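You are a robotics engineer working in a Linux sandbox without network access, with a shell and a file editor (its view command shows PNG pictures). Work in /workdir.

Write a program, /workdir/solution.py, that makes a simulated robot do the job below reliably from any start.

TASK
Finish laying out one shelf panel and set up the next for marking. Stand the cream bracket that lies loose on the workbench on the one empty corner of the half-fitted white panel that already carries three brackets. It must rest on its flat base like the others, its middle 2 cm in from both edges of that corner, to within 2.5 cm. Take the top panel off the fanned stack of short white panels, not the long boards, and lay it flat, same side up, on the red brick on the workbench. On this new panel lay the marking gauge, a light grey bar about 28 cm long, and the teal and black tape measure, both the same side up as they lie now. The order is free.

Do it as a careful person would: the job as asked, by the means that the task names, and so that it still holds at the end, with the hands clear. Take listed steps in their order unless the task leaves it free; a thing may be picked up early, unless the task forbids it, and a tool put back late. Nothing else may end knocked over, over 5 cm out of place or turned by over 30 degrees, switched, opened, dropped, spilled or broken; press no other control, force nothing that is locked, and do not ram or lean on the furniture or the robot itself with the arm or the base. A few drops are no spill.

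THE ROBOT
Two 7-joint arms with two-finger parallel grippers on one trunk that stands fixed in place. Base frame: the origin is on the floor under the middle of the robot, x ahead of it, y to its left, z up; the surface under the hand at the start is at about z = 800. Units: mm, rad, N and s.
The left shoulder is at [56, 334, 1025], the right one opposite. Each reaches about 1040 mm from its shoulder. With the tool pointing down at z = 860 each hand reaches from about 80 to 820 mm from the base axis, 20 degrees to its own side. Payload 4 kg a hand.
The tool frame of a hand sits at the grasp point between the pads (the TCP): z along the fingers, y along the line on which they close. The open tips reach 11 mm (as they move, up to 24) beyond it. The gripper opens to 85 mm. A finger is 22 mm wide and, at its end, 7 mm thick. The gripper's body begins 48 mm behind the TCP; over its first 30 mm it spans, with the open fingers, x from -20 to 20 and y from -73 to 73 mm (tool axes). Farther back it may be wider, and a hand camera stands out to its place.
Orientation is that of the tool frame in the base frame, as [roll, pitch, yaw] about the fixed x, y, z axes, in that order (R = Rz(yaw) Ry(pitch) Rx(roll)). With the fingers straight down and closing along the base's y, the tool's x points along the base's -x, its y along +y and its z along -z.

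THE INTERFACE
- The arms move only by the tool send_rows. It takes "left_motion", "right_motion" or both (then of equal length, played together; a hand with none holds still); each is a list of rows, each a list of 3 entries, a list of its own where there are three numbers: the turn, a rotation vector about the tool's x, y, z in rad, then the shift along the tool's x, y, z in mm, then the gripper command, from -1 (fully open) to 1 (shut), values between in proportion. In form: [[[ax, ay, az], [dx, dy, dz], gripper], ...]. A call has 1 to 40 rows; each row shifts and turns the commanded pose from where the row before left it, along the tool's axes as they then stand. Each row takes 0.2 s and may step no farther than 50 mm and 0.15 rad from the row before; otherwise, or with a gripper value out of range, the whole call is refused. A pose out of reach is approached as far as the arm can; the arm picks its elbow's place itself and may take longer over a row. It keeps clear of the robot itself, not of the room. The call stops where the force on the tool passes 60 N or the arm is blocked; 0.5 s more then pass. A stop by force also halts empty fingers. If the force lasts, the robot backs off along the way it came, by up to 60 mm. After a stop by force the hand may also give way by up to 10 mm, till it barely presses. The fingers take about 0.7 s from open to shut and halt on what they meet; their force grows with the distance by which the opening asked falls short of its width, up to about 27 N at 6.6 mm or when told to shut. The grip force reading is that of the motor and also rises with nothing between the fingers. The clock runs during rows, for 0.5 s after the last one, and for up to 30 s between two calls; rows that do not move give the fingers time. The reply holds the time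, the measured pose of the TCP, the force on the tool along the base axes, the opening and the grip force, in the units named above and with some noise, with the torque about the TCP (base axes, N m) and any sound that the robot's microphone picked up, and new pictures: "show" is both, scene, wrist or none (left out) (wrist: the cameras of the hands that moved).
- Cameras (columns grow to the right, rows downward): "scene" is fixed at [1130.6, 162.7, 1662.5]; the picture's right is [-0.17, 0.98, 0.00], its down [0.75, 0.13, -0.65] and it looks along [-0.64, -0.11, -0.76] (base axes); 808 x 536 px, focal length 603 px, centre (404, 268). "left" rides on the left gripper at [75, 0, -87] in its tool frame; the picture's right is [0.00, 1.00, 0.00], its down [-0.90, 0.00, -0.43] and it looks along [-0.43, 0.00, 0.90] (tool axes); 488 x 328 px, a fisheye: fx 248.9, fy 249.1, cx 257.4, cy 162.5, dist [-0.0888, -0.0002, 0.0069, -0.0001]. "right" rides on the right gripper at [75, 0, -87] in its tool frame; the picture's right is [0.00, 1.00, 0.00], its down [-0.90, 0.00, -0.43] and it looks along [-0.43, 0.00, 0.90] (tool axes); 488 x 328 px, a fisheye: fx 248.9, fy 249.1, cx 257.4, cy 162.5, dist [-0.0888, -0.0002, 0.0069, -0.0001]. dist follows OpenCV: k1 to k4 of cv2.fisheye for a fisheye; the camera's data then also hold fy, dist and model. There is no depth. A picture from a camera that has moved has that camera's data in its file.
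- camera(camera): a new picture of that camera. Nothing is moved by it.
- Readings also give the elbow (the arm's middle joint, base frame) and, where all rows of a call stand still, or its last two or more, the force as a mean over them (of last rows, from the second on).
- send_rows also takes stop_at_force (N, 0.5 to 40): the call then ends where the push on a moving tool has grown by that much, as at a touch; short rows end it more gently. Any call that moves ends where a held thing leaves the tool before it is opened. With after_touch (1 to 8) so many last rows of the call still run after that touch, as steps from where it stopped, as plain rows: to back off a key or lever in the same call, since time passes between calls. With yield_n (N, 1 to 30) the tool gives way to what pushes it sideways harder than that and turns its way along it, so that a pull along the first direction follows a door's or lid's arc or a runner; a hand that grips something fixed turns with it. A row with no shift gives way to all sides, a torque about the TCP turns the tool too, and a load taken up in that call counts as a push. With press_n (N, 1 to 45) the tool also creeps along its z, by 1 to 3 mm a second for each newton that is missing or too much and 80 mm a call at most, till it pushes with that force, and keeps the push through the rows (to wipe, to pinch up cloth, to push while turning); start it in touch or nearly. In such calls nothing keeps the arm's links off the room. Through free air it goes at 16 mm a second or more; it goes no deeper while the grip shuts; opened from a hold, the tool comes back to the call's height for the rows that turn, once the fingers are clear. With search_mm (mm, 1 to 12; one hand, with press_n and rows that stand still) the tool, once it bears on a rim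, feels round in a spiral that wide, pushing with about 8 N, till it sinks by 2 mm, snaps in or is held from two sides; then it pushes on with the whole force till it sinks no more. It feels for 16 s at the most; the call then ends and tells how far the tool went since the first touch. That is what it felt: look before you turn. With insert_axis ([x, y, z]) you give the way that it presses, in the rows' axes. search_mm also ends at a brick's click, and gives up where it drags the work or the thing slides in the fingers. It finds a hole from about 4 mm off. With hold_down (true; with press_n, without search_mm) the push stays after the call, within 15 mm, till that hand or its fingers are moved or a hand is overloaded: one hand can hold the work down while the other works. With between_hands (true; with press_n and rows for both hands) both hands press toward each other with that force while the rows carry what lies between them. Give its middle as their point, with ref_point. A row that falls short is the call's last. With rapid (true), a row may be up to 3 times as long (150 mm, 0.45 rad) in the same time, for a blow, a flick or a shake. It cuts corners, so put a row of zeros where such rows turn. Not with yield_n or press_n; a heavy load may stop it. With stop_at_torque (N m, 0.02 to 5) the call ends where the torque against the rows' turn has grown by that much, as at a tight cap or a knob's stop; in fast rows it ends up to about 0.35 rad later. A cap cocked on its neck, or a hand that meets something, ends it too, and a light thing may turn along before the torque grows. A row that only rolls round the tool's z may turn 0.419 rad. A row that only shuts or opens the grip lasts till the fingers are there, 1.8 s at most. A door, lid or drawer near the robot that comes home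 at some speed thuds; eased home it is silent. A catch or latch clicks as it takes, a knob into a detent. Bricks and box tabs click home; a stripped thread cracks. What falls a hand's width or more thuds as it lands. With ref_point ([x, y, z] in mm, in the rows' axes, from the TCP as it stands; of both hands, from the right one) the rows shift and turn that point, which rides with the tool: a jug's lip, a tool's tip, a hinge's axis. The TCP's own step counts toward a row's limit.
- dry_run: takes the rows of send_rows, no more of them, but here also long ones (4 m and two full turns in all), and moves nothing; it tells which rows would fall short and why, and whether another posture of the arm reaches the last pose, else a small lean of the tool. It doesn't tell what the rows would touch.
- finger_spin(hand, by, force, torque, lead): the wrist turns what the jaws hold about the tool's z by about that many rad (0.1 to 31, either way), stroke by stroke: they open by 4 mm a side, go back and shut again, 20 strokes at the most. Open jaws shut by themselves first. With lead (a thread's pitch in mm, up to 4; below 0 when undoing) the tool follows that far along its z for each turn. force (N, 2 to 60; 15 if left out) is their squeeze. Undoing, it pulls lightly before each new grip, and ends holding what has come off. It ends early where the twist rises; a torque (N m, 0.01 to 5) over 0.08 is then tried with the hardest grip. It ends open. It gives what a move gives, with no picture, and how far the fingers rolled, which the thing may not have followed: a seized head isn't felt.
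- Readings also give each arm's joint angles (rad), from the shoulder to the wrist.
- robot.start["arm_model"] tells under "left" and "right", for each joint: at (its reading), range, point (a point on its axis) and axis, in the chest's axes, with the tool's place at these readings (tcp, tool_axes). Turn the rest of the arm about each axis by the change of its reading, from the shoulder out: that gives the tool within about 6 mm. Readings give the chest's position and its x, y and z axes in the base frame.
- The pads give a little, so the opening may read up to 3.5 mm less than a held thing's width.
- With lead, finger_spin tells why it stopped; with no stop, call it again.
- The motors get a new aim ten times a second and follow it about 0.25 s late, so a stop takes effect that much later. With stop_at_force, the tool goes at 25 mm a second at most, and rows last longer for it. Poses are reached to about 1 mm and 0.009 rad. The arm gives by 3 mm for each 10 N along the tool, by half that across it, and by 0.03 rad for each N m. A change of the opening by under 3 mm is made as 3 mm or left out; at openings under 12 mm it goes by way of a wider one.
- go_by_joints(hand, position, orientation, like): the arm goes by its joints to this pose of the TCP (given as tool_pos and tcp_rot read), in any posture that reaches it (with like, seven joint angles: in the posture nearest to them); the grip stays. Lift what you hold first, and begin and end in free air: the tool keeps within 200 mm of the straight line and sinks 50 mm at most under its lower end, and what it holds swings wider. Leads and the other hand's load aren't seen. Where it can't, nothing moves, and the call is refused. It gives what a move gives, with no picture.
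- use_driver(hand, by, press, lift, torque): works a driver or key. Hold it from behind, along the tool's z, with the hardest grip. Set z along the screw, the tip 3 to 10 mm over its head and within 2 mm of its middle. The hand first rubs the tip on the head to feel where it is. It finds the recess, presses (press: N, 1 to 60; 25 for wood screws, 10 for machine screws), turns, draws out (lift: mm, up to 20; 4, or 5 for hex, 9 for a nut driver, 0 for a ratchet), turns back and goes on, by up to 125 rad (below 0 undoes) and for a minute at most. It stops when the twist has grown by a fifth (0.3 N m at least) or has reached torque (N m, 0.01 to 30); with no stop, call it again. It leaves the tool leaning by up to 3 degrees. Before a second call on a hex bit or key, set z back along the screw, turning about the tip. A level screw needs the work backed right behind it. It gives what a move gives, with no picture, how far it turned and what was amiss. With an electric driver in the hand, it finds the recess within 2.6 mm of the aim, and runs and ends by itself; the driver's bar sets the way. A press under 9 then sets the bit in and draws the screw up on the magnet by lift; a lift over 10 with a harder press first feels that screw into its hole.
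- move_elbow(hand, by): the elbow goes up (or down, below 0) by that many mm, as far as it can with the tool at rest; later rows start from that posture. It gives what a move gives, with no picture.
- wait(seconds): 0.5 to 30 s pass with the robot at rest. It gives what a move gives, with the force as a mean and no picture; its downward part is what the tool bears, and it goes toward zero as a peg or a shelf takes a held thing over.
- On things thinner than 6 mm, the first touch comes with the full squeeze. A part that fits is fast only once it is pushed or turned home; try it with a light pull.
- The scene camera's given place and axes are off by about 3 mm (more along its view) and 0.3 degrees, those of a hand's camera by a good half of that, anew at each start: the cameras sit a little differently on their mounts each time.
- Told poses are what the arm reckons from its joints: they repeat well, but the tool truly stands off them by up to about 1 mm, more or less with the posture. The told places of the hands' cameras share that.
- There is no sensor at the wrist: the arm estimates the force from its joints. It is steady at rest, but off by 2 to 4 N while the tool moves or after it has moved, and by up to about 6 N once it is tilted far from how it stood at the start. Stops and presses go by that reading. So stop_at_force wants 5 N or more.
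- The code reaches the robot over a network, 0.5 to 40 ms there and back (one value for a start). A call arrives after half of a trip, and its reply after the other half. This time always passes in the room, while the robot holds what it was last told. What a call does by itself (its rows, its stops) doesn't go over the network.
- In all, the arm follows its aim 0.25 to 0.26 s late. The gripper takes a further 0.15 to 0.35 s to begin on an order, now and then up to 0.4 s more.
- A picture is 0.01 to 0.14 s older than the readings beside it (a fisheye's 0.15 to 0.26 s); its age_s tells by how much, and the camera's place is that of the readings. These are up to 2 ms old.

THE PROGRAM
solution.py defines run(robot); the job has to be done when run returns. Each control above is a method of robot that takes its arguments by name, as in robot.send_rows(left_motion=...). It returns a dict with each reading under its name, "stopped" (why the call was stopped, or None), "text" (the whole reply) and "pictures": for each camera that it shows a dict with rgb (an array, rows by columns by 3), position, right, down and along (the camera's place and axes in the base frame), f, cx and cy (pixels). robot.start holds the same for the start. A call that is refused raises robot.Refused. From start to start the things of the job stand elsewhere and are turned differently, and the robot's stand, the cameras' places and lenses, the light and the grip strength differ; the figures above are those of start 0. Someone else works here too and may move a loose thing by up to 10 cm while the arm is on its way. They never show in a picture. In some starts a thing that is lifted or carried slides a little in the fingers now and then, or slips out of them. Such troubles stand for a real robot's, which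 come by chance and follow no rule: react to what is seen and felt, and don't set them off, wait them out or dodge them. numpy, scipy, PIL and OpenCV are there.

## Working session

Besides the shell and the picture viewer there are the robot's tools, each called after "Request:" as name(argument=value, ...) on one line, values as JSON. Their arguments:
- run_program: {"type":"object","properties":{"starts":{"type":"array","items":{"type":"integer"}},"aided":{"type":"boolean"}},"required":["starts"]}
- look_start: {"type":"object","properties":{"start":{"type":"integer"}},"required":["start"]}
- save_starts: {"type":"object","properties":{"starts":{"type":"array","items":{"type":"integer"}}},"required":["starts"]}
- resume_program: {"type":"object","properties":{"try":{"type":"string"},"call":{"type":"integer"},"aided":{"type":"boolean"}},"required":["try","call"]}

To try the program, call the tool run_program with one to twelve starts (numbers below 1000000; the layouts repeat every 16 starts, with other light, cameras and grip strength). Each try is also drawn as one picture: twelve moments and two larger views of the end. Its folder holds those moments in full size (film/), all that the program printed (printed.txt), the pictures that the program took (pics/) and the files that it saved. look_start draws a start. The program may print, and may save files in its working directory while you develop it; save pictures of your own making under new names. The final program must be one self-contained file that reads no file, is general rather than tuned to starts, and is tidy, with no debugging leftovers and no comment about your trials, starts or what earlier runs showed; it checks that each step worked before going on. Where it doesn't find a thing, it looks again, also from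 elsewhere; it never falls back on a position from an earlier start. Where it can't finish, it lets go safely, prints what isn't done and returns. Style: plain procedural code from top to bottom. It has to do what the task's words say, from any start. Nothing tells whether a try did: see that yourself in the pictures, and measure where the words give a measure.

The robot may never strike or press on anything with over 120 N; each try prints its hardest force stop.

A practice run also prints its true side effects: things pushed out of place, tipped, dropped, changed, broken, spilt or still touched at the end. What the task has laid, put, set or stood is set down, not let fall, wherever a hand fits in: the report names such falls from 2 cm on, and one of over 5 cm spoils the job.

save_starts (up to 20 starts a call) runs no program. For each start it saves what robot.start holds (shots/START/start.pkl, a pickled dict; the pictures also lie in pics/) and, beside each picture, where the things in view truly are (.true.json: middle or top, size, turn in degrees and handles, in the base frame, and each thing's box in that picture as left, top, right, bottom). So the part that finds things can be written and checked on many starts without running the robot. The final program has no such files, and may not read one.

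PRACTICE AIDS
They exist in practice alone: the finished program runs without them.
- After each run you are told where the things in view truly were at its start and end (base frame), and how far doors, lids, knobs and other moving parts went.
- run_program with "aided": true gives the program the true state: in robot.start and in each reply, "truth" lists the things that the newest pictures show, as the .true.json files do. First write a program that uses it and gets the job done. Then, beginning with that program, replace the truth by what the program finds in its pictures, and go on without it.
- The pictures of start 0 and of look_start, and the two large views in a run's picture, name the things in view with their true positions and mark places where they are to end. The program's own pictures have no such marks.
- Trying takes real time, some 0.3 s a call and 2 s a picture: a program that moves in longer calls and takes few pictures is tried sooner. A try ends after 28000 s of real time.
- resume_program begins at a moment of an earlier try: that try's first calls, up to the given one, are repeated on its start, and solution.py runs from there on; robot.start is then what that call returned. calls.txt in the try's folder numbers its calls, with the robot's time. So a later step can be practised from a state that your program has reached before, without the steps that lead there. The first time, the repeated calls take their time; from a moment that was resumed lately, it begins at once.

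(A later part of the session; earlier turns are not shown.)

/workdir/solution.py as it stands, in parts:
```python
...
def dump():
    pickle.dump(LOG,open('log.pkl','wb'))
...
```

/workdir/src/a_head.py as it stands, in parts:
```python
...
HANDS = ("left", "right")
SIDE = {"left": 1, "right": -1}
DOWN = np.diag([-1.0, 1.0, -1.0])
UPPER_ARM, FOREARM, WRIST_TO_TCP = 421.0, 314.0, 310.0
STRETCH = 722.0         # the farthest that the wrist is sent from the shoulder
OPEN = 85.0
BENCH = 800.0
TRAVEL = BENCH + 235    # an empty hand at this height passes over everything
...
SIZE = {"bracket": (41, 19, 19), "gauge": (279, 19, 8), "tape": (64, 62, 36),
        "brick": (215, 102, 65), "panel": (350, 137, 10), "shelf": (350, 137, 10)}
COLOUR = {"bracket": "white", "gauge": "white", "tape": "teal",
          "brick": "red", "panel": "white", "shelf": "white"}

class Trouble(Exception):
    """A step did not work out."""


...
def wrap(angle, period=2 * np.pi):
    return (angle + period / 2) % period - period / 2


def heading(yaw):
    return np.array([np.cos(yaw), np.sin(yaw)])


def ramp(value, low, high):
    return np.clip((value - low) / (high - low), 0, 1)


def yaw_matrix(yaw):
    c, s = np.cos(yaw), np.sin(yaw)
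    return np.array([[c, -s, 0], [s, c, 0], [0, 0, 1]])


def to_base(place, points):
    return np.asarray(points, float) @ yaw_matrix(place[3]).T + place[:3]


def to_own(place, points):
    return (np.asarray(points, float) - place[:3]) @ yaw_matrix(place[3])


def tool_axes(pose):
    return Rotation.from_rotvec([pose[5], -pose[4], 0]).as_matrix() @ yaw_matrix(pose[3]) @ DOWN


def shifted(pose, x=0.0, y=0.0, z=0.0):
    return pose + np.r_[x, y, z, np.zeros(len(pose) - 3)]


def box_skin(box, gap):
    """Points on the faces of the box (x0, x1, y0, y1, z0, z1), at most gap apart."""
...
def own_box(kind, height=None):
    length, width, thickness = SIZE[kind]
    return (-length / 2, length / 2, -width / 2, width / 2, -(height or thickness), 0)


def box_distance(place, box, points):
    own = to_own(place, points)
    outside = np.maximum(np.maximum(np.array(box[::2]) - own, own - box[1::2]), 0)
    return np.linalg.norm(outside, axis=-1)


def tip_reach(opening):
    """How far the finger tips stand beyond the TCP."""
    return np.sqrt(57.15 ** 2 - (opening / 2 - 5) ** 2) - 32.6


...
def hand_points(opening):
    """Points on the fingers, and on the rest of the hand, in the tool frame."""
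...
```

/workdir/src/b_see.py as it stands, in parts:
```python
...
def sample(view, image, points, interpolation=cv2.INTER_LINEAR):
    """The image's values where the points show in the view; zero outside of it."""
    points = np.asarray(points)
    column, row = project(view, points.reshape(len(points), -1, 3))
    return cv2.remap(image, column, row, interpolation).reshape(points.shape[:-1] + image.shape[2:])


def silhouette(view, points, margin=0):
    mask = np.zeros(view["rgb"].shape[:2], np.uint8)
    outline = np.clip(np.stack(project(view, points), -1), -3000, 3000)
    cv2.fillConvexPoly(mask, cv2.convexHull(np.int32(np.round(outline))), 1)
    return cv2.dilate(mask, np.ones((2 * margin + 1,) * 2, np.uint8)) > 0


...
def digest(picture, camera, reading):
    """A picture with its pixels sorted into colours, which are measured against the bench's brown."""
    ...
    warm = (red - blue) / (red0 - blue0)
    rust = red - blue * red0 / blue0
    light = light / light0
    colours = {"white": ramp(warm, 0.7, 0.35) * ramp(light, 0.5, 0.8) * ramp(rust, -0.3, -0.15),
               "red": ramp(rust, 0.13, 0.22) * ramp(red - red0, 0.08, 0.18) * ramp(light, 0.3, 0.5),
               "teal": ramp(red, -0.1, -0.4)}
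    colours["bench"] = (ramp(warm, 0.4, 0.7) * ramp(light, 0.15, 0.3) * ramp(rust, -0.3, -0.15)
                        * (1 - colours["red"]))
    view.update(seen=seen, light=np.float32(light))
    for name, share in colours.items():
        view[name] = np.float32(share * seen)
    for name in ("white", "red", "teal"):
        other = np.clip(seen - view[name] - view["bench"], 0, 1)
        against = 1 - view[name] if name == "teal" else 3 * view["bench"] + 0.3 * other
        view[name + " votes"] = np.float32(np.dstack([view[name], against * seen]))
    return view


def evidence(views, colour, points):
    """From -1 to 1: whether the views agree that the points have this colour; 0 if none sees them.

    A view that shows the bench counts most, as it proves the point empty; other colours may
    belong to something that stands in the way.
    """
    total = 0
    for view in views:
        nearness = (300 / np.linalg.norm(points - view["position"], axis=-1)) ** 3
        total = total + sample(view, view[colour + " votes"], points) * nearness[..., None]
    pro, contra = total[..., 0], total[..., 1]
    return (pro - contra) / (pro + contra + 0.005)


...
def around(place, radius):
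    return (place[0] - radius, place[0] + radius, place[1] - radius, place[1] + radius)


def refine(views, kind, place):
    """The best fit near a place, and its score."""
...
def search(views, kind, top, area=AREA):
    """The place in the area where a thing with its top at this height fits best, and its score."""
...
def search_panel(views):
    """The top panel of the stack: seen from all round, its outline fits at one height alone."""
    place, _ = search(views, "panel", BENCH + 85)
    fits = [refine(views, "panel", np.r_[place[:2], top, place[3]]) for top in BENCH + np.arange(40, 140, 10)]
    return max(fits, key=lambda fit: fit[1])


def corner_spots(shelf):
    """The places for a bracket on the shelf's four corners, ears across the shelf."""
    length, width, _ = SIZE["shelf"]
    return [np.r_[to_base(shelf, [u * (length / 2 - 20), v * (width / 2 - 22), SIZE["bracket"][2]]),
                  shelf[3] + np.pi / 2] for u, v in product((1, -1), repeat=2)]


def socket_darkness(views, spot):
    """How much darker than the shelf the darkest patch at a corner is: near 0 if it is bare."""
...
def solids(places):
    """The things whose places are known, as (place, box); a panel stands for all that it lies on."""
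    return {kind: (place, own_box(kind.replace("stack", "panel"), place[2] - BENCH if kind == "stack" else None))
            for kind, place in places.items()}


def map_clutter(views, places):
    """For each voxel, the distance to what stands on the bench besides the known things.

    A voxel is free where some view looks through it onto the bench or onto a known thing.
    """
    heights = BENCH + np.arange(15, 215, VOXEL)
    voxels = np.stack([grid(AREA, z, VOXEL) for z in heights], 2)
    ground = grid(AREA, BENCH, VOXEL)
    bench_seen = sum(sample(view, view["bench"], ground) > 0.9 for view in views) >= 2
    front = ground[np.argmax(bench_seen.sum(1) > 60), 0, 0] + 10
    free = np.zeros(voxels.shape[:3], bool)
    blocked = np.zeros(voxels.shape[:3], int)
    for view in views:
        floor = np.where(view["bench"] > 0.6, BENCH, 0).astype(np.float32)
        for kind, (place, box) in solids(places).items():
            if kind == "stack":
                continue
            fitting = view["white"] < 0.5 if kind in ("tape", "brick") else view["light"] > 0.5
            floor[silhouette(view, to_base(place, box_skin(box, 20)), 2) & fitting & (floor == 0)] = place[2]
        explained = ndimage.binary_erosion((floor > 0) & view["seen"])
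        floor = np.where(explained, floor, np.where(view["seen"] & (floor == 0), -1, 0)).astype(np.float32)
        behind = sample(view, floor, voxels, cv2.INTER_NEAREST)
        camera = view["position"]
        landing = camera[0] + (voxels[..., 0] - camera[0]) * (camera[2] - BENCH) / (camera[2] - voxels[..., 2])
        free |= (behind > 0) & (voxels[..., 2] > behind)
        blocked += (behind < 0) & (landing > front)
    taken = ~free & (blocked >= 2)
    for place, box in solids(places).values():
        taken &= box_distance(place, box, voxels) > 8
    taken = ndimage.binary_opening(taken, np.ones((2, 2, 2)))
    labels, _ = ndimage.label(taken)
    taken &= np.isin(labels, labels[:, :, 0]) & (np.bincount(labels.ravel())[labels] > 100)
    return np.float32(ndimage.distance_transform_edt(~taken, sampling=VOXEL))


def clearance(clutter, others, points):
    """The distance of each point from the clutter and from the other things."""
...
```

View /workdir/dev/t.png

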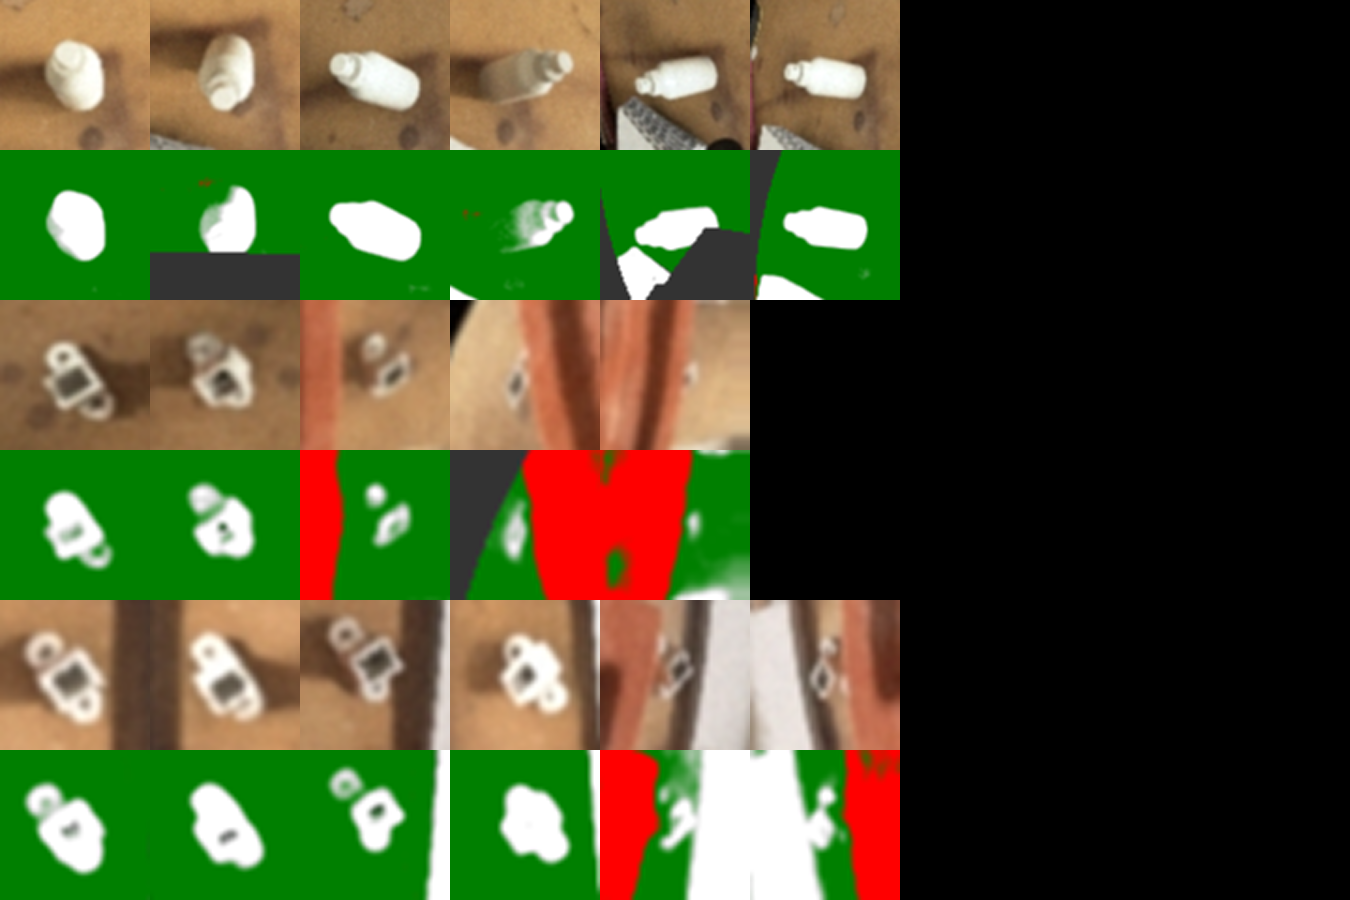

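```bash
cd /workdir/src; python3 - <<'E'
import re
s=open('a_head.py').read()
s=s.replace('COLOUR = {"bracket": "white",','COLOUR = {"bracket": "cream",')
s=s.replace('''

class Trouble''','''GOOD_FIT = {"bracket": 0.25, "gauge": 0.4, "tape": 0.25, "brick": 0.25, "panel": 0.3, "shelf": 0.4}
CLAMP_LEAN = 0.3        # the hands lean apart by this much when they hold the panel between them
CLAMP_FORCE = 18.0


class Trouble''')
open('a_head.py','w').write(s)
s=open('b_see.py').read()
old=s[s.index('    view.update(seen=seen'):s.index('def evidence')]
new='''    white, brick, teal, bench = (np.float32(colours[name] * seen) for name in ("white", "red", "teal", "bench"))
    view.update(seen=seen, light=np.float32(light), white=white, bench=bench,
                plain_bench=np.float32(bench * ramp(warm, 0.7, 0.9) * ramp(light, 0.6, 0.85)))
    view["votes"] = {name: np.float32(np.dstack([pro, contra * seen])) for name, pro, contra in (
        ("white", white, 3 * bench + 0.3 * np.clip(1 - white - bench, 0, 1)),
        ("red", brick, 2 * bench + 0.3 * np.clip(1 - brick - bench, 0, 1)),
        ("cream", white, 1 - white), ("teal", teal, 1 - teal))}
    return view


'''
s=s.replace(old,new).replace('view[colour + " votes"]','view["votes"][colour]')
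old=s[s.index('    free = np.zeros(voxels'):s.index('    for place, box in solids(places).values():')]
new='''    free, blocked = np.zeros((2,) + voxels.shape[:3])
    for view in views:
        floor = np.where(view["bench"] > 0.6, BENCH, 0)
        trust = np.maximum(view["plain_bench"], 0.3)
        for kind, (place, box) in solids(places).items():
            if kind != "stack":
                fitting = view["white"] < 0.5 if kind in ("tape", "brick") else view["light"] > 0.5
                known = silhouette(view, to_base(place, box_skin(box, 20)), 2) & fitting & (floor == 0)
                floor[known], trust[known] = place[2], 0.6
        inner = ndimage.binary_erosion((floor > 0) & view["seen"])
        layers = np.float32(np.dstack([floor, trust * inner, view["seen"] & (floor == 0)]))
        floor, trust, unknown = np.moveaxis(sample(view, layers, voxels, cv2.INTER_NEAREST), -1, 0)
        camera = view["position"]
        landing = camera[0] + (voxels[..., 0] - camera[0]) * (camera[2] - BENCH) / (camera[2] - voxels[..., 2])
        free += trust * (voxels[..., 2] > floor)
        blocked += unknown * (landing > front)
    taken = (blocked >= 2) & (free < 0.18 * blocked)
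'''
s=s.replace(old,new).replace('+ 10\n    free','+ 20\n    free')
s=s.replace("A voxel is free where some view looks through it onto the bench or onto a known thing.","A voxel is free where the views look through it onto the bench or onto a known thing. Dull\n    brown counts less than plain bench, as the shaded side of a white thing is dull brown too.")
s=s.replace('''    """The things whose places are known, as (place, box); a panel stands for all that it lies on."""''','''    """The things whose places are known, each as (place, box)."""''')
open('b_see.py','w').write(s)
E
cat > c_move.py <<'E'
# ---------------------------------------------------------------- moving

def measured(reading, hand):
    axes = Rotation.from_euler("xyz", reading[hand + "_tcp_rot"]).as_matrix()
    tips = axes[:, 2]
    lean = tips[:2] / max(np.hypot(*tips[:2]), 1e-9) * np.arccos(np.clip(-tips[2], -1, 1))
    upright = Rotation.from_rotvec([-lean[1], lean[0], 0]).as_matrix() @ axes @ DOWN
    return np.r_[reading[hand + "_tool_pos"], np.arctan2(upright[1, 0], upright[0, 0]), lean]


def posture(hand, pose):
    """How the arm stands at a pose with its elbow up."""
    axes = tool_axes(pose)
    wrist = pose[:3] - WRIST_TO_TCP * axes[:, 2] - [58, 334 * SIDE[hand], 1025]
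    distance = np.linalg.norm(wrist)
    out = wrist / distance
    up = ([0, 0, 1] - out[2] * out) / np.hypot(*out[:2])
    along = min((UPPER_ARM ** 2 - FOREARM ** 2 + distance ** 2) / (2 * distance), UPPER_ARM)
    elbow = along * out + np.sqrt(UPPER_ARM ** 2 - along ** 2) * up
    forearm = (wrist - elbow) / np.linalg.norm(wrist - elbow)
    hinge = np.cross(axes[:, 2], forearm)
    return SimpleNamespace(wrist=wrist, distance=distance, bearing=np.arctan2(wrist[1], wrist[0]),
                           bend=np.arccos(forearm @ axes[:, 2]),
                           roll=np.arctan2(np.cross(hinge, axes[:, 1]) @ axes[:, 2], hinge @ axes[:, 1]))


def strain(hand, pose):
    """The cost of a pose near the ends of the joints; infinite beyond them."""
    arm = posture(hand, pose)
    if not 248 < arm.distance <= STRETCH or arm.bend > 1.98 or abs(arm.roll) > 2.95:
        return np.inf
    return (1.5 * ramp(arm.distance, 700, STRETCH) + 1.5 * ramp(arm.distance, 270, 248)
            + 2 * ramp(arm.bend, 0.35, 0.1) + 4 * ramp(abs(arm.roll), 2.4, 2.95))


def within_reach(hand, pose):
    """The pose, drawn in level toward the shoulder if the arm falls short of it."""
    wrist = posture(hand, pose).wrist
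    share = np.sqrt((STRETCH - 6) ** 2 - wrist[2] ** 2) / np.hypot(*wrist[:2])
    return shifted(pose, *(wrist[:2] * min(share - 1, 0)))


def at_height(hand, pose, z):
    return within_reach(hand, shifted(pose, z=z - pose[2]))


def unwound(hand, start, end, roll):
    """The end pose, with its yaw counted the way round that keeps the last joint off its stop."""
    before, after = posture(hand, start), posture(hand, end)
    guess = start[3] + roll - after.roll + after.bearing - before.bearing
    return np.r_[end[:3], guess + wrap(end[3] - guess), end[4:]]


def subdivided(paths, step, turn):
    """The paths (lists of poses of equal length) with no leg longer than step and turn."""
    paths = np.array(paths)
    dense = [paths[:, 0]]
    for start, end in zip(paths.swapaxes(0, 1)[:-1], paths.swapaxes(0, 1)[1:]):
        change = end - start
        count = max(np.linalg.norm(change[:, :3], axis=1).max() / step,
                    np.linalg.norm(change[:, 3:], axis=1).max() / turn, 1)
        dense.extend(np.linspace(start, end, int(np.ceil(count)) + 1)[1:])
    return np.array(dense).swapaxes(0, 1)


def rows_along(path, opening):
    axes = [tool_axes(pose) for pose in path]
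    return [[Rotation.from_matrix(axes[i].T @ axes[i + 1]).as_rotvec().tolist(),
             (axes[i].T @ (path[i + 1][:3] - path[i][:3])).tolist(), 1 - 2 * opening / OPEN]
            for i in range(len(path) - 1)]


def from_here(bot, paths, step, turn):
    """The paths of the hands, begun where the hands stand and cut into rows."""
    whole = []
    for hand, path in paths.items():
        here = measured(bot.reading, hand)
        here[3] = path[0][3] + wrap(here[3] - path[0][3])
        whole.append([here, *path])
    return dict(zip(paths, subdivided(whole, step, turn)))


def play(bot, paths, **options):
    """Move the hands as the paths go, one row a leg. Tells why the move stopped early, if it did."""
    rows = {hand + "_motion": rows_along(path, bot.opening[hand]) for hand, path in paths.items()}
    for first in range(0, len(next(iter(rows.values()))), 40):
        bot.reading = bot.robot.send_rows(**{name: part[first:first + 40] for name, part in rows.items()}, **options)
        if bot.reading["stopped"]:
            break
    return bot.reading["stopped"]


def move(bot, paths, step=35.0, turn=0.13, **options):
    """Move the hands through the poses, and make sure that they got there."""
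    stopped = play(bot, from_here(bot, paths, step, turn), **options)
    for hand, path in paths.items():
        if stopped or np.linalg.norm(measured(bot.reading, hand)[:3] - path[-1][:3]) > 8:
            raise Trouble(f"the {hand} hand did not get where it was sent ({stopped or 'out of reach'})")


def feel_along(bot, ends, step, force):
    """Move the hands straight toward the end poses, gently. Tells whether they met something."""
    return bool(play(bot, from_here(bot, {hand: [end] for hand, end in ends.items()}, step, 0.05),
                     stop_at_force=force))


def feasible(bot, paths):
    """Whether the arms can follow the paths from where they stand."""
    for step in (40, 80, 160, 1000):
        dense = from_here(bot, paths, step, step / 160)
        if len(next(iter(dense.values()))) <= 41:
            break
    rows = {hand + "_motion": rows_along(path, bot.opening[hand]) for hand, path in dense.items()}
    try:
        return "every row is in reach" in bot.robot.dry_run(**rows)["text"]
    except bot.robot.Refused:
        return False


def set_fingers(bot, hand, opening):
    bot.opening[hand] = opening
    play(bot, {hand: [measured(bot.reading, hand)] * 2})
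    return bot.reading[hand + "_grip_width"]


def way_over(bot, hand, end):
    """The path of an empty hand: up, across and down to the end pose."""
    here = measured(bot.reading, hand)
    start, over = (at_height(hand, pose, max(pose[2], TRAVEL)) for pose in (here, end))
    over = unwound(hand, start, over, SIDE[hand] * bot.reading[hand + "_joint angles"][6])
    return [start, over, np.r_[end[:3], over[3:]]]


def travel(bot, ends):
    move(bot, {hand: way_over(bot, hand, end) for hand, end in ends.items()})


def park(bot, hands=HANDS):
    """Take the hands aside, and bring back into the plain posture an arm that has twisted itself."""
    ends = {hand: np.array([460, 430 * SIDE[hand], TRAVEL + 25, np.pi, 0, 0]) for hand in hands}
    ends = {hand: end for hand, end in ends.items()
            if np.linalg.norm(measured(bot.reading, hand)[:3] - end[:3]) > 10}
    if ends:
        travel(bot, ends)
    for hand in hands:
        if abs(bot.reading[hand + "_joint angles"][2]) > 1.1:
            try:
                bot.reading = bot.robot.go_by_joints(
                    hand=hand, position=bot.reading[hand + "_tool_pos"], orientation=bot.reading[hand + "_tcp_rot"],
                    like=[-0.23, 0.23, 0, 1.6, 0, 1.3, 0.23])
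            except bot.robot.Refused:
                pass


def look(bot, cameras):
    return [digest(bot.robot.camera(camera=camera)["pictures"][camera], camera, bot.reading) for camera in cameras]


E
cat > d_plan.py <<'E'
# ---------------------------------------------------------------- planning

def obstacles(bot, *ignored):
    return [solid for kind, solid in solids(bot.places).items() if kind not in ignored]


def crowding(distances, margin):
    """The cost of coming closer than margin to something; the last axis runs over a part's points."""
    return (8 * ramp(distances.min(-1), margin, 0) ** 2 + 0.2 * np.minimum((distances < 1).sum(-1), 60)).sum()


def posed(points, poses):
    return np.array([points @ tool_axes(pose).T + pose[:3] for pose in poses])


def part_crowding(bot, others, points, margin):
    return crowding(clearance(bot.clutter, others, points.reshape(-1, 3)).reshape(points.shape[:-1]), margin)


def hand_crowding(bot, others, parts, poses):
    return sum(part_crowding(bot, others, posed(part, poses), margin) for part, margin in zip(parts, (8, 20)))


def tape_outline():
    """The tape's case from above: two rounded corners, a round shoulder, the nose and the lock."""
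    ring = heading(np.linspace(0, 2 * np.pi, 24, endpoint=False)).T
    return np.vstack([13 * ring + [-20, 18], 13 * ring + [-20, -18], 31 * ring, [[32, 31], [38, 7], [38, -5]]])


def thing_points(kind):
    """Points on a thing that is carried, in its own frame."""
    if kind != "tape":
        return box_skin(own_box(kind), 10)
    loop = np.outer(np.arange(45, 110, 10), heading(LOOP))
    return np.vstack([np.c_[flat, np.full(len(flat), z)]
                      for flat, z in ((tape_outline(), 0), (tape_outline(), -36), (loop, -36))])


def grips(kind):
    """The ways to hold a thing: turn and middle in its own frame, leans along and across the pads."""
    holds = []
    if kind == "bracket":
        for turn in np.arange(4) * np.pi / 2:
            over_ears = abs(np.sin(turn)) > 0.5
            holds.append(dict(turn=turn, middle=[0, 0], width=16 if over_ears else 19,
                              gap=6 if over_ears else 2, cost=4 * over_ears))
        leans = [(along, 0, 4 * abs(along)) for along in np.arange(-2, 3) * 0.15]
    elif kind == "gauge":
        for turn, shift in product((0, np.pi), (0, 20, -20, 40, -40)):
            holds.append(dict(turn=turn, middle=[shift, 0], width=19, gap=0.8, cost=(shift / 25) ** 2))
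        leans = [(along, across, 3 * abs(along) + 150 * across ** 2)
                 for along, across in product(np.arange(-3, 4) * 0.15, np.arange(-4, 5) * 0.05)]
    else:
        for turn in np.arange(24) * np.pi / 12:
            closing = heading(turn + np.pi / 2)
            low, high = np.sort(tape_outline() @ closing)[[0, -1]]
            if high - low < 75:
                holds.append(dict(turn=turn, middle=closing * (high + low) / 2, width=high - low, gap=5,
                                  cost=4 * abs(wrap(turn, np.pi / 2)) + 3 * (abs(closing[0]) > 0.8)))
        leans = [(along, across, 3 * abs(along) + 60 * across ** 2)
                 for along, across in product(np.arange(-3, 4) * 0.15, np.arange(-2, 3) * 0.1)]
    return [SimpleNamespace(**{**hold, "cost": hold["cost"] + cost}, along=along, across=across, hand=hand,
                            opening=OPEN if kind == "tape" else 44.0)
            for hold, (along, across, cost), hand in product(holds, leans, HANDS)]


def approach(kind, place, grip):
    """The poses from which the hand takes a last look, just clear of the thing, and round it."""
    height = SIZE[kind][2]
    yaw = place[3] + grip.turn
    sideways = grip.across * heading(yaw + np.pi / 2)
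    pose = np.r_[0, 0, 0, yaw, grip.along * heading(yaw) + sideways]
    axes = tool_axes(pose)
    tips = np.array([[x, side * (width / 2 + thick), tip_reach(width)] for x, side, thick, width in
                     product((11, -11), (1, -1), (0, 7), (grip.width, grip.opening))])
    z = place[2] - height + grip.gap - (tips @ axes[2]).min()
    middle = to_base(place, [*grip.middle, -height / 2])
    pose[:3] = middle + axes[:, 2] * (z - middle[2]) / axes[2, 2]
    high, near = (shifted(pose, *(-rise * sideways), rise) for rise in (125, height + 10))
    return [within_reach(grip.hand, high), near, pose]


def rank_grips(bot, kind, others, count):
    """The best grips on a thing where it lies, each with its cost and its approach."""
    found = []
    options = sorted(grips(kind), key=lambda grip: grip.cost)
    parts = hand_points(options[0].opening)
    for grip in options:
        if len(found) >= count and grip.cost > found[-1].cost:
            break
        high, near, pose = grip.path = approach(kind, bot.places[kind], grip)
        grip.cost += max(strain(grip.hand, near), strain(grip.hand, pose))
        if np.isfinite(grip.cost):
            grip.cost += hand_crowding(bot, others, parts, [pose, near, (near + high) / 2, high])
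            found = sorted(found + [grip], key=lambda grip: grip.cost)[:count]
    return found


def carried(pose, place, goal):
    """The pose that the hand has once it has brought a thing from its place to the goal."""
    turn = goal[3] - place[3]
    return np.r_[to_base(goal, to_own(place, pose[:3])), pose[3] + turn, yaw_matrix(turn)[:2, :2] @ pose[4:]]


def carry_path(plan, place):
    """The poses from the grasp to just over the goal, and the one at the goal."""
    hand, grasp = plan.grip.hand, approach(plan.kind, place, plan.grip)[-1]
    drop = unwound(hand, grasp, carried(grasp, place, plan.goal), posture(hand, grasp).roll)
    level = max(grasp[2], drop[2]) + plan.rise
    out = within_reach(hand, shifted(grasp, *plan.exit, 16))
    return [grasp, shifted(grasp, z=8), out, at_height(hand, out, level), at_height(hand, drop, level),
            shifted(drop, z=18), drop]


def plan_move(bot, kind, goals):
    """Plans to bring a thing to one of the goals (each a place and a cost), the best first."""
    place, others = bot.places[kind], obstacles(bot, kind)
    support = [solid for solid in others if not any(
        box_distance(*solid, shifted(goal, z=-SIZE[kind][2] - 1)[:3]) < 2 for goal, _ in goals)]
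    body = thing_points(kind)
    options = rank_grips(bot, kind, others, 14)
    plans = []
    for grip, (goal, cost) in product(options, goals):
        plan = SimpleNamespace(kind=kind, grip=grip, goal=goal, rise=20, exit=(0, 0))
        path = carry_path(plan, place)
        plan.cost = cost + grip.cost + strain(grip.hand, path[-1]) + 0.4 * abs(path[-1][3] - path[0][3])
        if np.isfinite(plan.cost):
            plan.cost += hand_crowding(bot, support, hand_points(grip.opening), [path[-1], shifted(path[-1], z=50)])
            plan.cost += part_crowding(bot, support, to_base(goal, body), 10)
            plans.append(plan)
    plans = sorted(plans, key=lambda plan: plan.cost)[:6]
    for plan in plans:
        grasp, parts = plan.grip.path[-1], hand_points(plan.grip.width)
        held = (to_base(place, body) - grasp[:3]) @ tool_axes(grasp)

        def route_cost(rise, exit):
            plan.rise, plan.exit = rise, exit
            poses = subdivided([carry_path(plan, place)[1:-2]], 25, 0.15)[0]
            return (0.3 * hand_crowding(bot, others, parts, poses) + 0.02 * rise + 0.02 * np.hypot(*exit)
                    + 0.3 * part_crowding(bot, others, posed(held, poses), 20))

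        exits = [(0, 0)] + [tuple(far * heading(yaw)) for far in (30, 60) for yaw in np.arange(8) * np.pi / 4]
        rises = range(20, 160, 15)
        rise = min(rises, key=lambda rise: route_cost(rise, (0, 0)))
        exit = min(exits, key=lambda exit: route_cost(rise, exit))
        rise = min(rises, key=lambda rise: route_cost(rise, exit))
        plan.cost += route_cost(rise, exit)
    return sorted(plans, key=lambda plan: plan.cost)


def clamp(place, gap, rise=0.0):
    """Both hands' poses with the corners of the open fingers gap from the panel's long edges."""
    poses = {}
    for hand in HANDS:
        yaw = place[3] + SIDE[hand] * np.pi / 2
        pose = np.r_[0, 0, 0, yaw, -CLAMP_LEAN * heading(yaw)]
        corner = to_base(place, [0, SIDE[hand] * (SIZE["panel"][1] / 2 + gap), rise - SIZE["panel"][2] / 2])
        pose[:3] = corner - tool_axes(pose) @ [11, 0, tip_reach(OPEN)]
        poses[hand] = pose
    return poses


def clamp_paths(places, gap=0.0):
    return {hand: [clamp(place, gap)[hand] for place in places] for hand in HANDS}


def panel_route(start, goal, rise):
    level = max(start[2], goal[2]) + rise
    return [start, shifted(start, z=level - start[2]), shifted(goal, z=level - goal[2])]


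def plan_panel(bot, waiting):
    """Places for the panel on the brick, the best first: clear of things, with room left to take
    those that are waiting. Each has the cost of getting at each of them."""
    brick, box = bot.places["brick"], own_box("panel")
    others = obstacles(bot, "panel", "brick")
    skin, parts = box_skin(box, 12), hand_points(OPEN)
    takes = {kind: [(grip.cost, posed(np.vstack(hand_points(grip.opening)), grip.path).reshape(-1, 3))
                    for grip in rank_grips(bot, kind, obstacles(bot, kind, "panel"), 25)] for kind in waiting}
    plans = []
    for yaw, offset in product(np.radians(np.arange(-78, 79, 6)), (0, 15, -15, 30, -30)):
        goal = np.r_[brick[:2] + offset * heading(yaw), brick[2] + SIZE["panel"][2], yaw]
        hands = clamp(goal, 20)
        cost = (sum(strain(hand, pose) for hand, pose in hands.items()) + (offset / 20) ** 2
                + 2 * abs(np.sin(yaw - brick[3])) + 0.5 * abs(yaw - bot.places["panel"][3]))
        if np.isfinite(cost):
            cost += 2 * part_crowding(bot, others, to_base(goal, skin), 28)
            cost += hand_crowding(bot, others, parts, hands.values())
            access = {}
            for kind, options in takes.items():
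                lifted = to_base(bot.places[kind], box_skin(own_box(kind), 12))
                lifted[:, 2] = goal[2]
                access[kind] = 0.5 * crowding(box_distance(goal, box, lifted), 15) + min(
                    (own - options[0][0] + 2 * crowding(box_distance(goal, box, points), 20)
                     for own, points in options), default=0)
            plans.append(SimpleNamespace(goal=goal, access=access,
                                         cost=cost + sum(min(value, ASIDE_COST) for value in access.values())))
    return sorted(plans, key=lambda plan: plan.cost)


def panel_rise(bot, start, goal):
    """How high over the stack the panel has to go to pass over all on its way."""
    others = obstacles(bot, "panel", "stack")
    skin, parts = box_skin(own_box("panel"), 12), hand_points(OPEN)

    def cost(rise):
        places = subdivided([panel_route(start, goal, rise)[1:]], 25, 0.12)[0]
        return (0.03 * rise + part_crowding(bot, others, np.array([to_base(place, skin) for place in places]), 22)
                + sum(hand_crowding(bot, others, parts, path) for path in clamp_paths(places).values()))

    return min(range(25, 110, 10), key=cost)


def goals_aside(bot, kind, panel):
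    """Free places on the bench for a thing that would be in the way of the panel."""
    place = bot.places[kind]
    others = obstacles(bot, kind) + [(panel, own_box("panel", panel[2] - BENCH))]
    body, goals = thing_points(kind), []
    for x, y, turn in product(np.arange(-200, 201, 25), np.arange(-250, 251, 25), np.arange(-2, 3) * np.pi / 4):
        goal = place + [x, y, 0, turn]
        spot = np.r_[goal[:2], BENCH + 25, 0, 0, 0]
        if goal[0] > 420 and min(posture(hand, spot).distance for hand in HANDS) < STRETCH - 20:
            room = clearance(bot.clutter, others, spot[None, :3])[0]
            cost = 8 * ramp(room, 100, 40) + part_crowding(bot, others, to_base(goal, body), 30)
            goals.append((goal, cost + np.hypot(x, y) / 150 + 0.3 * abs(turn)))
    return sorted(goals, key=lambda goal: goal[1])[:10]


def goals_of(bot, kind):
    """The places where a small thing may end, each with a cost."""
    if kind == "bracket":
        return [(bot.corner + [0, 0, 0, turn], 0) for turn in (0, np.pi)]
    panel = bot.places["panel"]
    middle = np.clip(to_own(panel, bot.places["brick"][:3])[0], -20, 20)
    partner = bot.places["tape" if kind == "gauge" else "gauge"]
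    sides = (1, -1) if partner[2] < panel[2] else (-np.sign(to_own(panel, partner[:3])[1]),)
    across, turns = (38, (0, np.pi)) if kind == "gauge" else (22, np.arange(12) * np.pi / 6)
    return [(np.r_[to_base(panel, [middle, side * across, SIZE[kind][2]]), panel[3] + turn],
             1.5 * abs(np.sin(turn + LOOP)) * (kind == "tape")) for side, turn in product(sides, turns)]


E
python3 - <<'E'
s=open('a_head.py').read()
s=s.replace('CLAMP_FORCE = 18.0\n','CLAMP_FORCE = 18.0\nLOOP = -2.5             # the way that the tape\'s wrist loop points, in its own frame\nASIDE_COST = 9.0        # a thing that would be harder to get at than this is set aside beforehand\n')
open('a_head.py','w').write(s)
E
cat > e_act.py <<'E'
# ---------------------------------------------------------------- doing

def look_round(bot, offset):
    """Pictures of the whole bench from both hands."""
    views = []
    for x, lean, right, left in ((450, 0.1, -300, 60), (450, 0.1, -80, 300), (600, 0.42, -80, 300),
                                 (600, 0.42, -300, 60), (765, 0.5, -280, 80), (765, 0.5, -80, 280)):
        travel(bot, {hand: within_reach(hand, np.array([x - offset, y + offset, TRAVEL + 45, np.pi, lean, 0]))
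                     for hand, y in (("left", left), ("right", right))})
        views += look(bot, HANDS)
    park(bot)
    return views


def survey(bot, views):
    """Find what is still to be moved and where it goes, and map what else stands on the bench."""
    wanted = {"shelf", "bracket", "brick", "panel", "gauge", "tape"} - bot.laid
    if "panel" in bot.laid:
        wanted.remove("brick")
    for offset in (0, 45):
        views = views + look_round(bot, offset)
        for kind in sorted(wanted):
            place, score = search_panel(views) if kind == "panel" else search(views, kind, BENCH + SIZE[kind][2])
            bot.places.pop(kind, None)
            if score > GOOD_FIT[kind]:
                bot.places[kind] = place
        wanted -= set(bot.places)
        if not wanted:
            break
    if "panel" in bot.places and "stack" not in bot.places:
        bot.places["stack"] = shifted(bot.places["panel"], z=-SIZE["panel"][2])
    if "shelf" in bot.places and "bracket" not in bot.laid:
        spots = corner_spots(bot.places["shelf"])
        darkness = np.nan_to_num([socket_darkness(views, spot) for spot in spots], nan=1)
        bot.corner = spots[darkness.argmin()] if darkness.min() < 0.3 else None
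    bot.clutter = map_clutter(views, bot.places)


def require(bot, *kinds):
    for kind in kinds:
        if kind not in bot.places:
            raise Trouble(f"the {kind} was not found")


def find_again(bot, hand, kind):
    """Look for a thing round its last place from where the hand stands, else from higher up too."""
    last = bot.places[kind]
    views = look(bot, [hand])
    place, score = search(views, kind, last[2], around(last, 20))
    if score < GOOD_FIT[kind] + 0.1 or np.linalg.norm(place[:2] - last[:2]) > 10:
        for sideways in (-60, 60):
            travel(bot, {hand: within_reach(hand, np.r_[last[0] - 30, last[1] + sideways, TRAVEL, np.pi, 0.42, 0])})
            views += look(bot, [hand])
        place, score = search(views, kind, last[2], around(last, 125))
    if score < GOOD_FIT[kind]:
        raise Trouble(f"the {kind} is no longer where it was")
    place[3] = last[3] + wrap(place[3] - last[3], 2 * np.pi if kind == "tape" else np.pi)
    bot.places[kind] = place
    return len(views) == 1 and abs(place[3] - last[3]) < (0.08 if kind == "gauge" else 0.25)


def choose(bot, kind, goals):
    """The best plan that the arm can carry out."""
    place = bot.places[kind]
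    for plan in plan_move(bot, kind, goals):
        hand = plan.grip.hand
        park(bot, [other for other in HANDS if other != hand])
        way = way_over(bot, hand, plan.grip.path[0])
        winding = [0, 0, 0, way[-1][3] - plan.grip.path[0][3], 0, 0]
        if feasible(bot, {hand: way + [pose + winding for pose in plan.grip.path[1:] + carry_path(plan, place)[1:]]}):
            return plan
    raise Trouble(f"there is no way to move the {kind}")


def check_hold(bot, hand, kind, width):
    if abs(bot.reading[hand + "_grip_width"] - width) > 5:
        raise Trouble(f"the {kind} slipped out of the fingers")


def bring(bot, kind, goals):
    """Pick up a small thing and set it down at one of the goals."""
    for _ in range(4):
        plan = choose(bot, kind, goals)
        hand, grip = plan.grip.hand, plan.grip
        bot.opening[hand] = OPEN
        travel(bot, {hand: grip.path[0]})
        if find_again(bot, hand, kind):
            break
    else:
        raise Trouble(f"the {kind} was not seen twice in the same place")
    place = bot.places[kind]
    high, near, grasp = approach(kind, place, grip)
    bot.opening[hand] = grip.opening
    move(bot, {hand: [high, shifted(near, z=10)]}, step=20, stop_at_force=12)
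    if feel_along(bot, {hand: grasp}, 4, 9) and measured(bot.reading, hand)[2] > grasp[2] + 3:
        raise Trouble(f"the fingers met something on their way to the {kind}")
    width = set_fingers(bot, hand, 0.0)
    if not -9 < width - grip.width < 7:
        raise Trouble(f"the fingers did not close on the {kind}")

    path = carry_path(plan, place)
    drop = path[-1]
    bot.holding = hand
    for legs, step in ((path[1:3], 5), (path[2:4], 15), (path[3:6], 18)):
        move(bot, {hand: legs}, step=step, turn=0.1)
        check_hold(bot, hand, kind, width)
    for _ in range(2):
        touched = feel_along(bot, {hand: shifted(drop, z=-8)}, 1.5, 6)
        if not touched or measured(bot.reading, hand)[2] < drop[2] + 3:
            break
    check_hold(bot, hand, kind, width)
    if not touched:
        raise Trouble(f"nothing was felt under the {kind}")
    set_fingers(bot, hand, grip.opening)
    bot.holding = None
    bot.places[kind] = plan.goal
    high, near, _ = approach(kind, plan.goal, grip)
    move(bot, {hand: [near]}, step=10)
    bot.opening[hand] = OPEN
    move(bot, {hand: [high]})
    return hand


def lay_small(bot, kind):
    require(bot, kind, "shelf" if kind == "bracket" else "panel")
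    if kind == "bracket" and bot.corner is None:
        raise Trouble("no bare corner was found on the half-fitted panel")
    hand = bring(bot, kind, goals_of(bot, kind))
    confirm(bot, kind, look(bot, [hand]))


def confirm(bot, kind, views):
    bot.laid.add(kind)


def clamp_force(bot, place):
    """The lesser of the forces with which the hands press on the panel."""
    normal = heading(place[3] + np.pi / 2)
    return min(SIDE[hand] * normal @ bot.reading[hand + "_force"][:2] for hand in HANDS)


def carry_panel(bot, places, step):
    dense = subdivided([places], step, 0.03)[0]
    stopped = play(bot, clamp_paths(dense), between_hands=True, press_n=CLAMP_FORCE)
    if stopped or clamp_force(bot, places[-1]) < 6:
        raise Trouble(f"the panel was lost on its way ({stopped or 'no force'})")


def set_panel_down(bot, over, goal):
    carry_panel(bot, [over, shifted(goal, z=7)], 6)
    touched = play(bot, clamp_paths(subdivided([[shifted(goal, z=7), shifted(goal, z=-7)]], 1, 1)[0]),
                   stop_at_force=6)
    if not touched:
        raise Trouble("nothing was felt under the panel")
    move(bot, {hand: [pose] for hand, pose in clamp(goal, 14, 1).items()}, step=3)
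    move(bot, {hand: [pose] for hand, pose in clamp(goal, 25, 110).items()}, step=20)
    bot.places["panel"] = goal


def lay_panel(bot):
    require(bot, "panel", "brick")
    start = bot.places["panel"]
    start[3] = wrap(start[3], np.pi)
    waiting = [kind for kind in ("gauge", "tape") if kind in bot.places]
    plans = plan_panel(bot, waiting)
    for kind in waiting:
        if plans and plans[0].access[kind] > ASIDE_COST:
            bring(bot, kind, goals_aside(bot, kind, plans[0].goal))
            plans = plan_panel(bot, waiting)
    park(bot)
    bot.opening = dict.fromkeys(HANDS, OPEN)
    travel(bot, clamp(start, 50, TRAVEL - start[2]))
    move(bot, {hand: [pose] for hand, pose in clamp(start, 20, 90).items()})
    start, score = refine(look(bot, HANDS), "panel", start)
    if score < GOOD_FIT["panel"] or np.linalg.norm(start[:2] - bot.places["panel"][:2]) > 12:
        raise Trouble("the top panel is no longer where it was")

    move(bot, {hand: [pose] for hand, pose in clamp(start, -25, 35).items()}, step=15)
    if not feel_along(bot, clamp(start, -25, -5), 1.5, 7):
        raise Trouble("the top panel was not felt")
    lowest = np.mean([posed(np.array([[-11, 0, tip_reach(OPEN)]]), [measured(bot.reading, hand)])[0, 0, 2]
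                      for hand in HANDS])
    start[2] = lowest
    move(bot, {hand: [clamp(start, gap, 22)[hand] for gap in (-25, 14)] for hand in HANDS}, step=10)

    for plan in plans[:8]:
        route = panel_route(start, plan.goal, panel_rise(bot, start, plan.goal))
        if feasible(bot, clamp_paths(subdivided([route + [plan.goal]], 30, 0.1)[0], 3)):
            break
    else:
        raise Trouble("there is no way to carry the panel to the brick")
    if feel_along(bot, clamp(start, 14), 3, 9):
        raise Trouble("the fingers met something beside the panel")
    move(bot, {hand: [pose] for hand, pose in clamp(start, 3).items()}, step=2)
    carry_panel(bot, [start] * 10, 1)
    carry_panel(bot, route[:2], 5)
    carry_panel(bot, route[1:], 12)
    look(bot, ["scene", *HANDS])
    set_panel_down(bot, route[-1], plan.goal)
    confirm(bot, "panel", look(bot, HANDS))


def let_go(bot):
    """Set down what a hand still holds, open the fingers and take the hands aside."""
    hand = bot.holding
    if hand and bot.reading[hand + "_grip_width"] > 5:
        here = measured(bot.reading, hand)
        feel_along(bot, {hand: shifted(here, z=BENCH + 15 - here[2])}, 3, 8)
    bot.holding = None
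    for hand in HANDS:
        if bot.opening[hand] < 5:
            set_fingers(bot, hand, min(bot.reading[hand + "_grip_width"] + 22, OPEN))
    play(bot, from_here(bot, {hand: way_over(bot, hand, measured(bot.reading, hand))[:1] for hand in HANDS}, 15, 0.1))
    bot.opening = dict.fromkeys(HANDS, OPEN)
    park(bot)


def run(robot):
    bot = SimpleNamespace(robot=robot, reading=robot.start, opening=dict.fromkeys(HANDS, OPEN), holding=None,
                          places={}, laid=set(), corner=None, clutter=None)
    survey(bot, [digest(robot.start["pictures"][hand], hand, robot.start) for hand in HANDS])
    for kind in ("bracket", "panel", "gauge", "tape"):
        for _ in range(3):
            try:
                lay_panel(bot) if kind == "panel" else lay_small(bot, kind)
                break
            except Trouble as trouble:
                print(trouble)
                let_go(bot)
                survey(bot, [])
    look_round(bot, 0)
E
cd /workdir; cat > dev/tail.py <<'E'


# ======== development wrapper ========
import pickle as _pk, time as _tm, traceback as _tb
_LOG=[]; _TXT=[]; _stack=[]
def _p(*a): _TXT.append(' '.join(str(x) for x in a))
def _r(x): return np.round(np.array(x,float),2).tolist()
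class _Proxy:
    def __init__(s,r): s.r=r; s.start=r.start; s.Refused=r.Refused; s.last=r.start; s.n=0; s.note(r.start,'start')
    def note(s,r,name):
        for c,p in (r.get('pictures') or {}).items():
            _LOG.append(dict(cam=c,tag='/'.join(_stack),n=s.n,pic=p,truth=r.get('truth'),read={k:v for k,v in s.last.items() if k not in('pictures','truth','text')}))
    def __getattr__(s,name):
        def f(**kw):
            s.n+=1
            r=getattr(s.r,name)(**kw)
            if 'left_tool_pos' in r: s.last=r
            s.note(r,name)
            if name=='dry_run': _p(s.n,'dry',r['text'][:200])
            elif name!='camera':
                hs=[h for h in HANDS if h+'_motion' in kw or kw.get('hand')==h]
                _p(s.n,f"t{r['time_s']}",'/'.join(_stack[-2:]),name if name!='send_rows' else '',' | '.join(f"{h[0]} {r[h+'_tool_pos']} F{r[h+'_force']} w{r[h+'_grip_width']} q7 {r[h+'_joint angles'][6]:.1f} q3 {r[h+'_joint angles'][2]:.1f}" for h in hs),(r['stopped'] or '')[:110],' '.join(l for l in r['text'].split('\n') if 'reach' in l or 'sound' in l or 'heard' in l or 'micro' in l)[:200])
            return r
        return f
def _trace(name,show=None):
    g=globals()[name]
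    def f(*a,**k):
        _stack.append(name+''.join(':'+x for x in a if isinstance(x,str))); t=_tm.process_time()
        try: o=g(*a,**k)
        finally: tag=_stack.pop()
        if show: _p('  *',tag,show(o,*a),f'{_tm.process_time()-t:.1f}s')
        return o
    globals()[name]=f
for _n in ('look_round','bring','lay_panel','let_go','find_again','confirm','carry_panel','set_panel_down','park','feel_along','lay_small'): _trace(_n)
_trace('survey',lambda o,bot,*a:({k:_r(v) for k,v in bot.places.items()},bot.corner))
_trace('search',lambda o,*a:(_r(o[0]),round(float(o[1]),2)))
_trace('search_panel',lambda o,*a:(_r(o[0]),round(float(o[1]),2)))
_trace('choose',lambda o,*a:({k:(_r(v) if k!='hand' else v) for k,v in vars(o.grip).items() if k!='path'},_r(o.goal),o.rise,_r(o.exit),_r(o.cost)))
_trace('plan_panel',lambda o,*a:[(_r(p.goal),_r(p.cost),_r(list(p.access.values()))) for p in o[:2]])
_trace('panel_rise',lambda o,*a:o)
_run=run; _print=print
def print(*a): _p('!!',*a); _print(*a)
def run(robot):
    try: _run(_Proxy(robot))
    except Exception: _print(_tb.format_exc()[-900:])
    finally:
        _pk.dump(_LOG,open('log.pkl','wb')); open('trace.txt','w').write('\n'.join(_TXT))
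E
cat > dev/build.sh <<'E'
#!/bin/bash
cd /workdir; cat src/*.py > solution.py; [ "$1" = final ] || cat dev/tail.py >> solution.py
python3 -m py_compile solution.py && rm -rf __pycache__ && wc -l solution.py
E
chmod +x dev/build.sh; dev/build.sh; python3 dev/tp.py runs/006_start3 runs/006_start6 runs/004_start0 runs/006_start12 runs/004_start9 | cut -c1-150
```

```text
1042 solution.py
runs/006_start3 | bracket 0.50 331,45,0,-46 | gauge 0.80 1,1,0,0 | tape 0.54 3,0,0,-2 | brick 0.50 1,2,0,0 | panel 0.59 1,0,0,-0 | shelf 0.70 0,2,0,0 
map 1.2
runs/006_start6 | bracket 0.55 269,80,0,-33 | gauge 0.87 -1,2,0,0 | tape 0.54 -0,-0,0,-2 | brick 0.56 2,0,0,0 | panel 0.56 1,0,0,-1 | shelf 0.76 0,1,0
map 1.2
runs/004_start0 | bracket 0.54 272,180,0,-66 | gauge 0.86 2,2,0,0 | tape 0.60 2,2,0,-0 | brick 0.55 2,2,0,1 | panel 0.59 2,1,0,0 | shelf 0.69 3,3,0,0 
map 1.1
runs/006_start12 | bracket 0.51 385,28,0,-40 | gauge 0.81 3,3,0,-0 | tape 0.45 1,3,0,-1 | brick 0.47 5,0,0,1 | panel 0.54 0,-0,0,-0 | shelf 0.70 2,4,0
map 1.1
runs/004_start9 | bracket 0.60 453,-153,0,61 | gauge 0.84 2,1,0,-0 | tape 0.55 2,-0,0,-2 | brick 0.52 3,2,0,0 | panel 0.53 2,-2,0,-1 | shelf 0.74 2,1,
map 1.2Traceback (most recent call last):
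  File "/workdir/dev/tp.py", line 33, in <module>
    v=views[5]; cls=np.uint8(255*np.clip(np.dstack([v['white']+v['teal'],v['white']+v['bench']*0.5+v['teal'],v['white']+v['red']])+0.2*~v['seen'][...,None],0,1))
                                                               ~^^^^^^^^
KeyError: 'teal'
```

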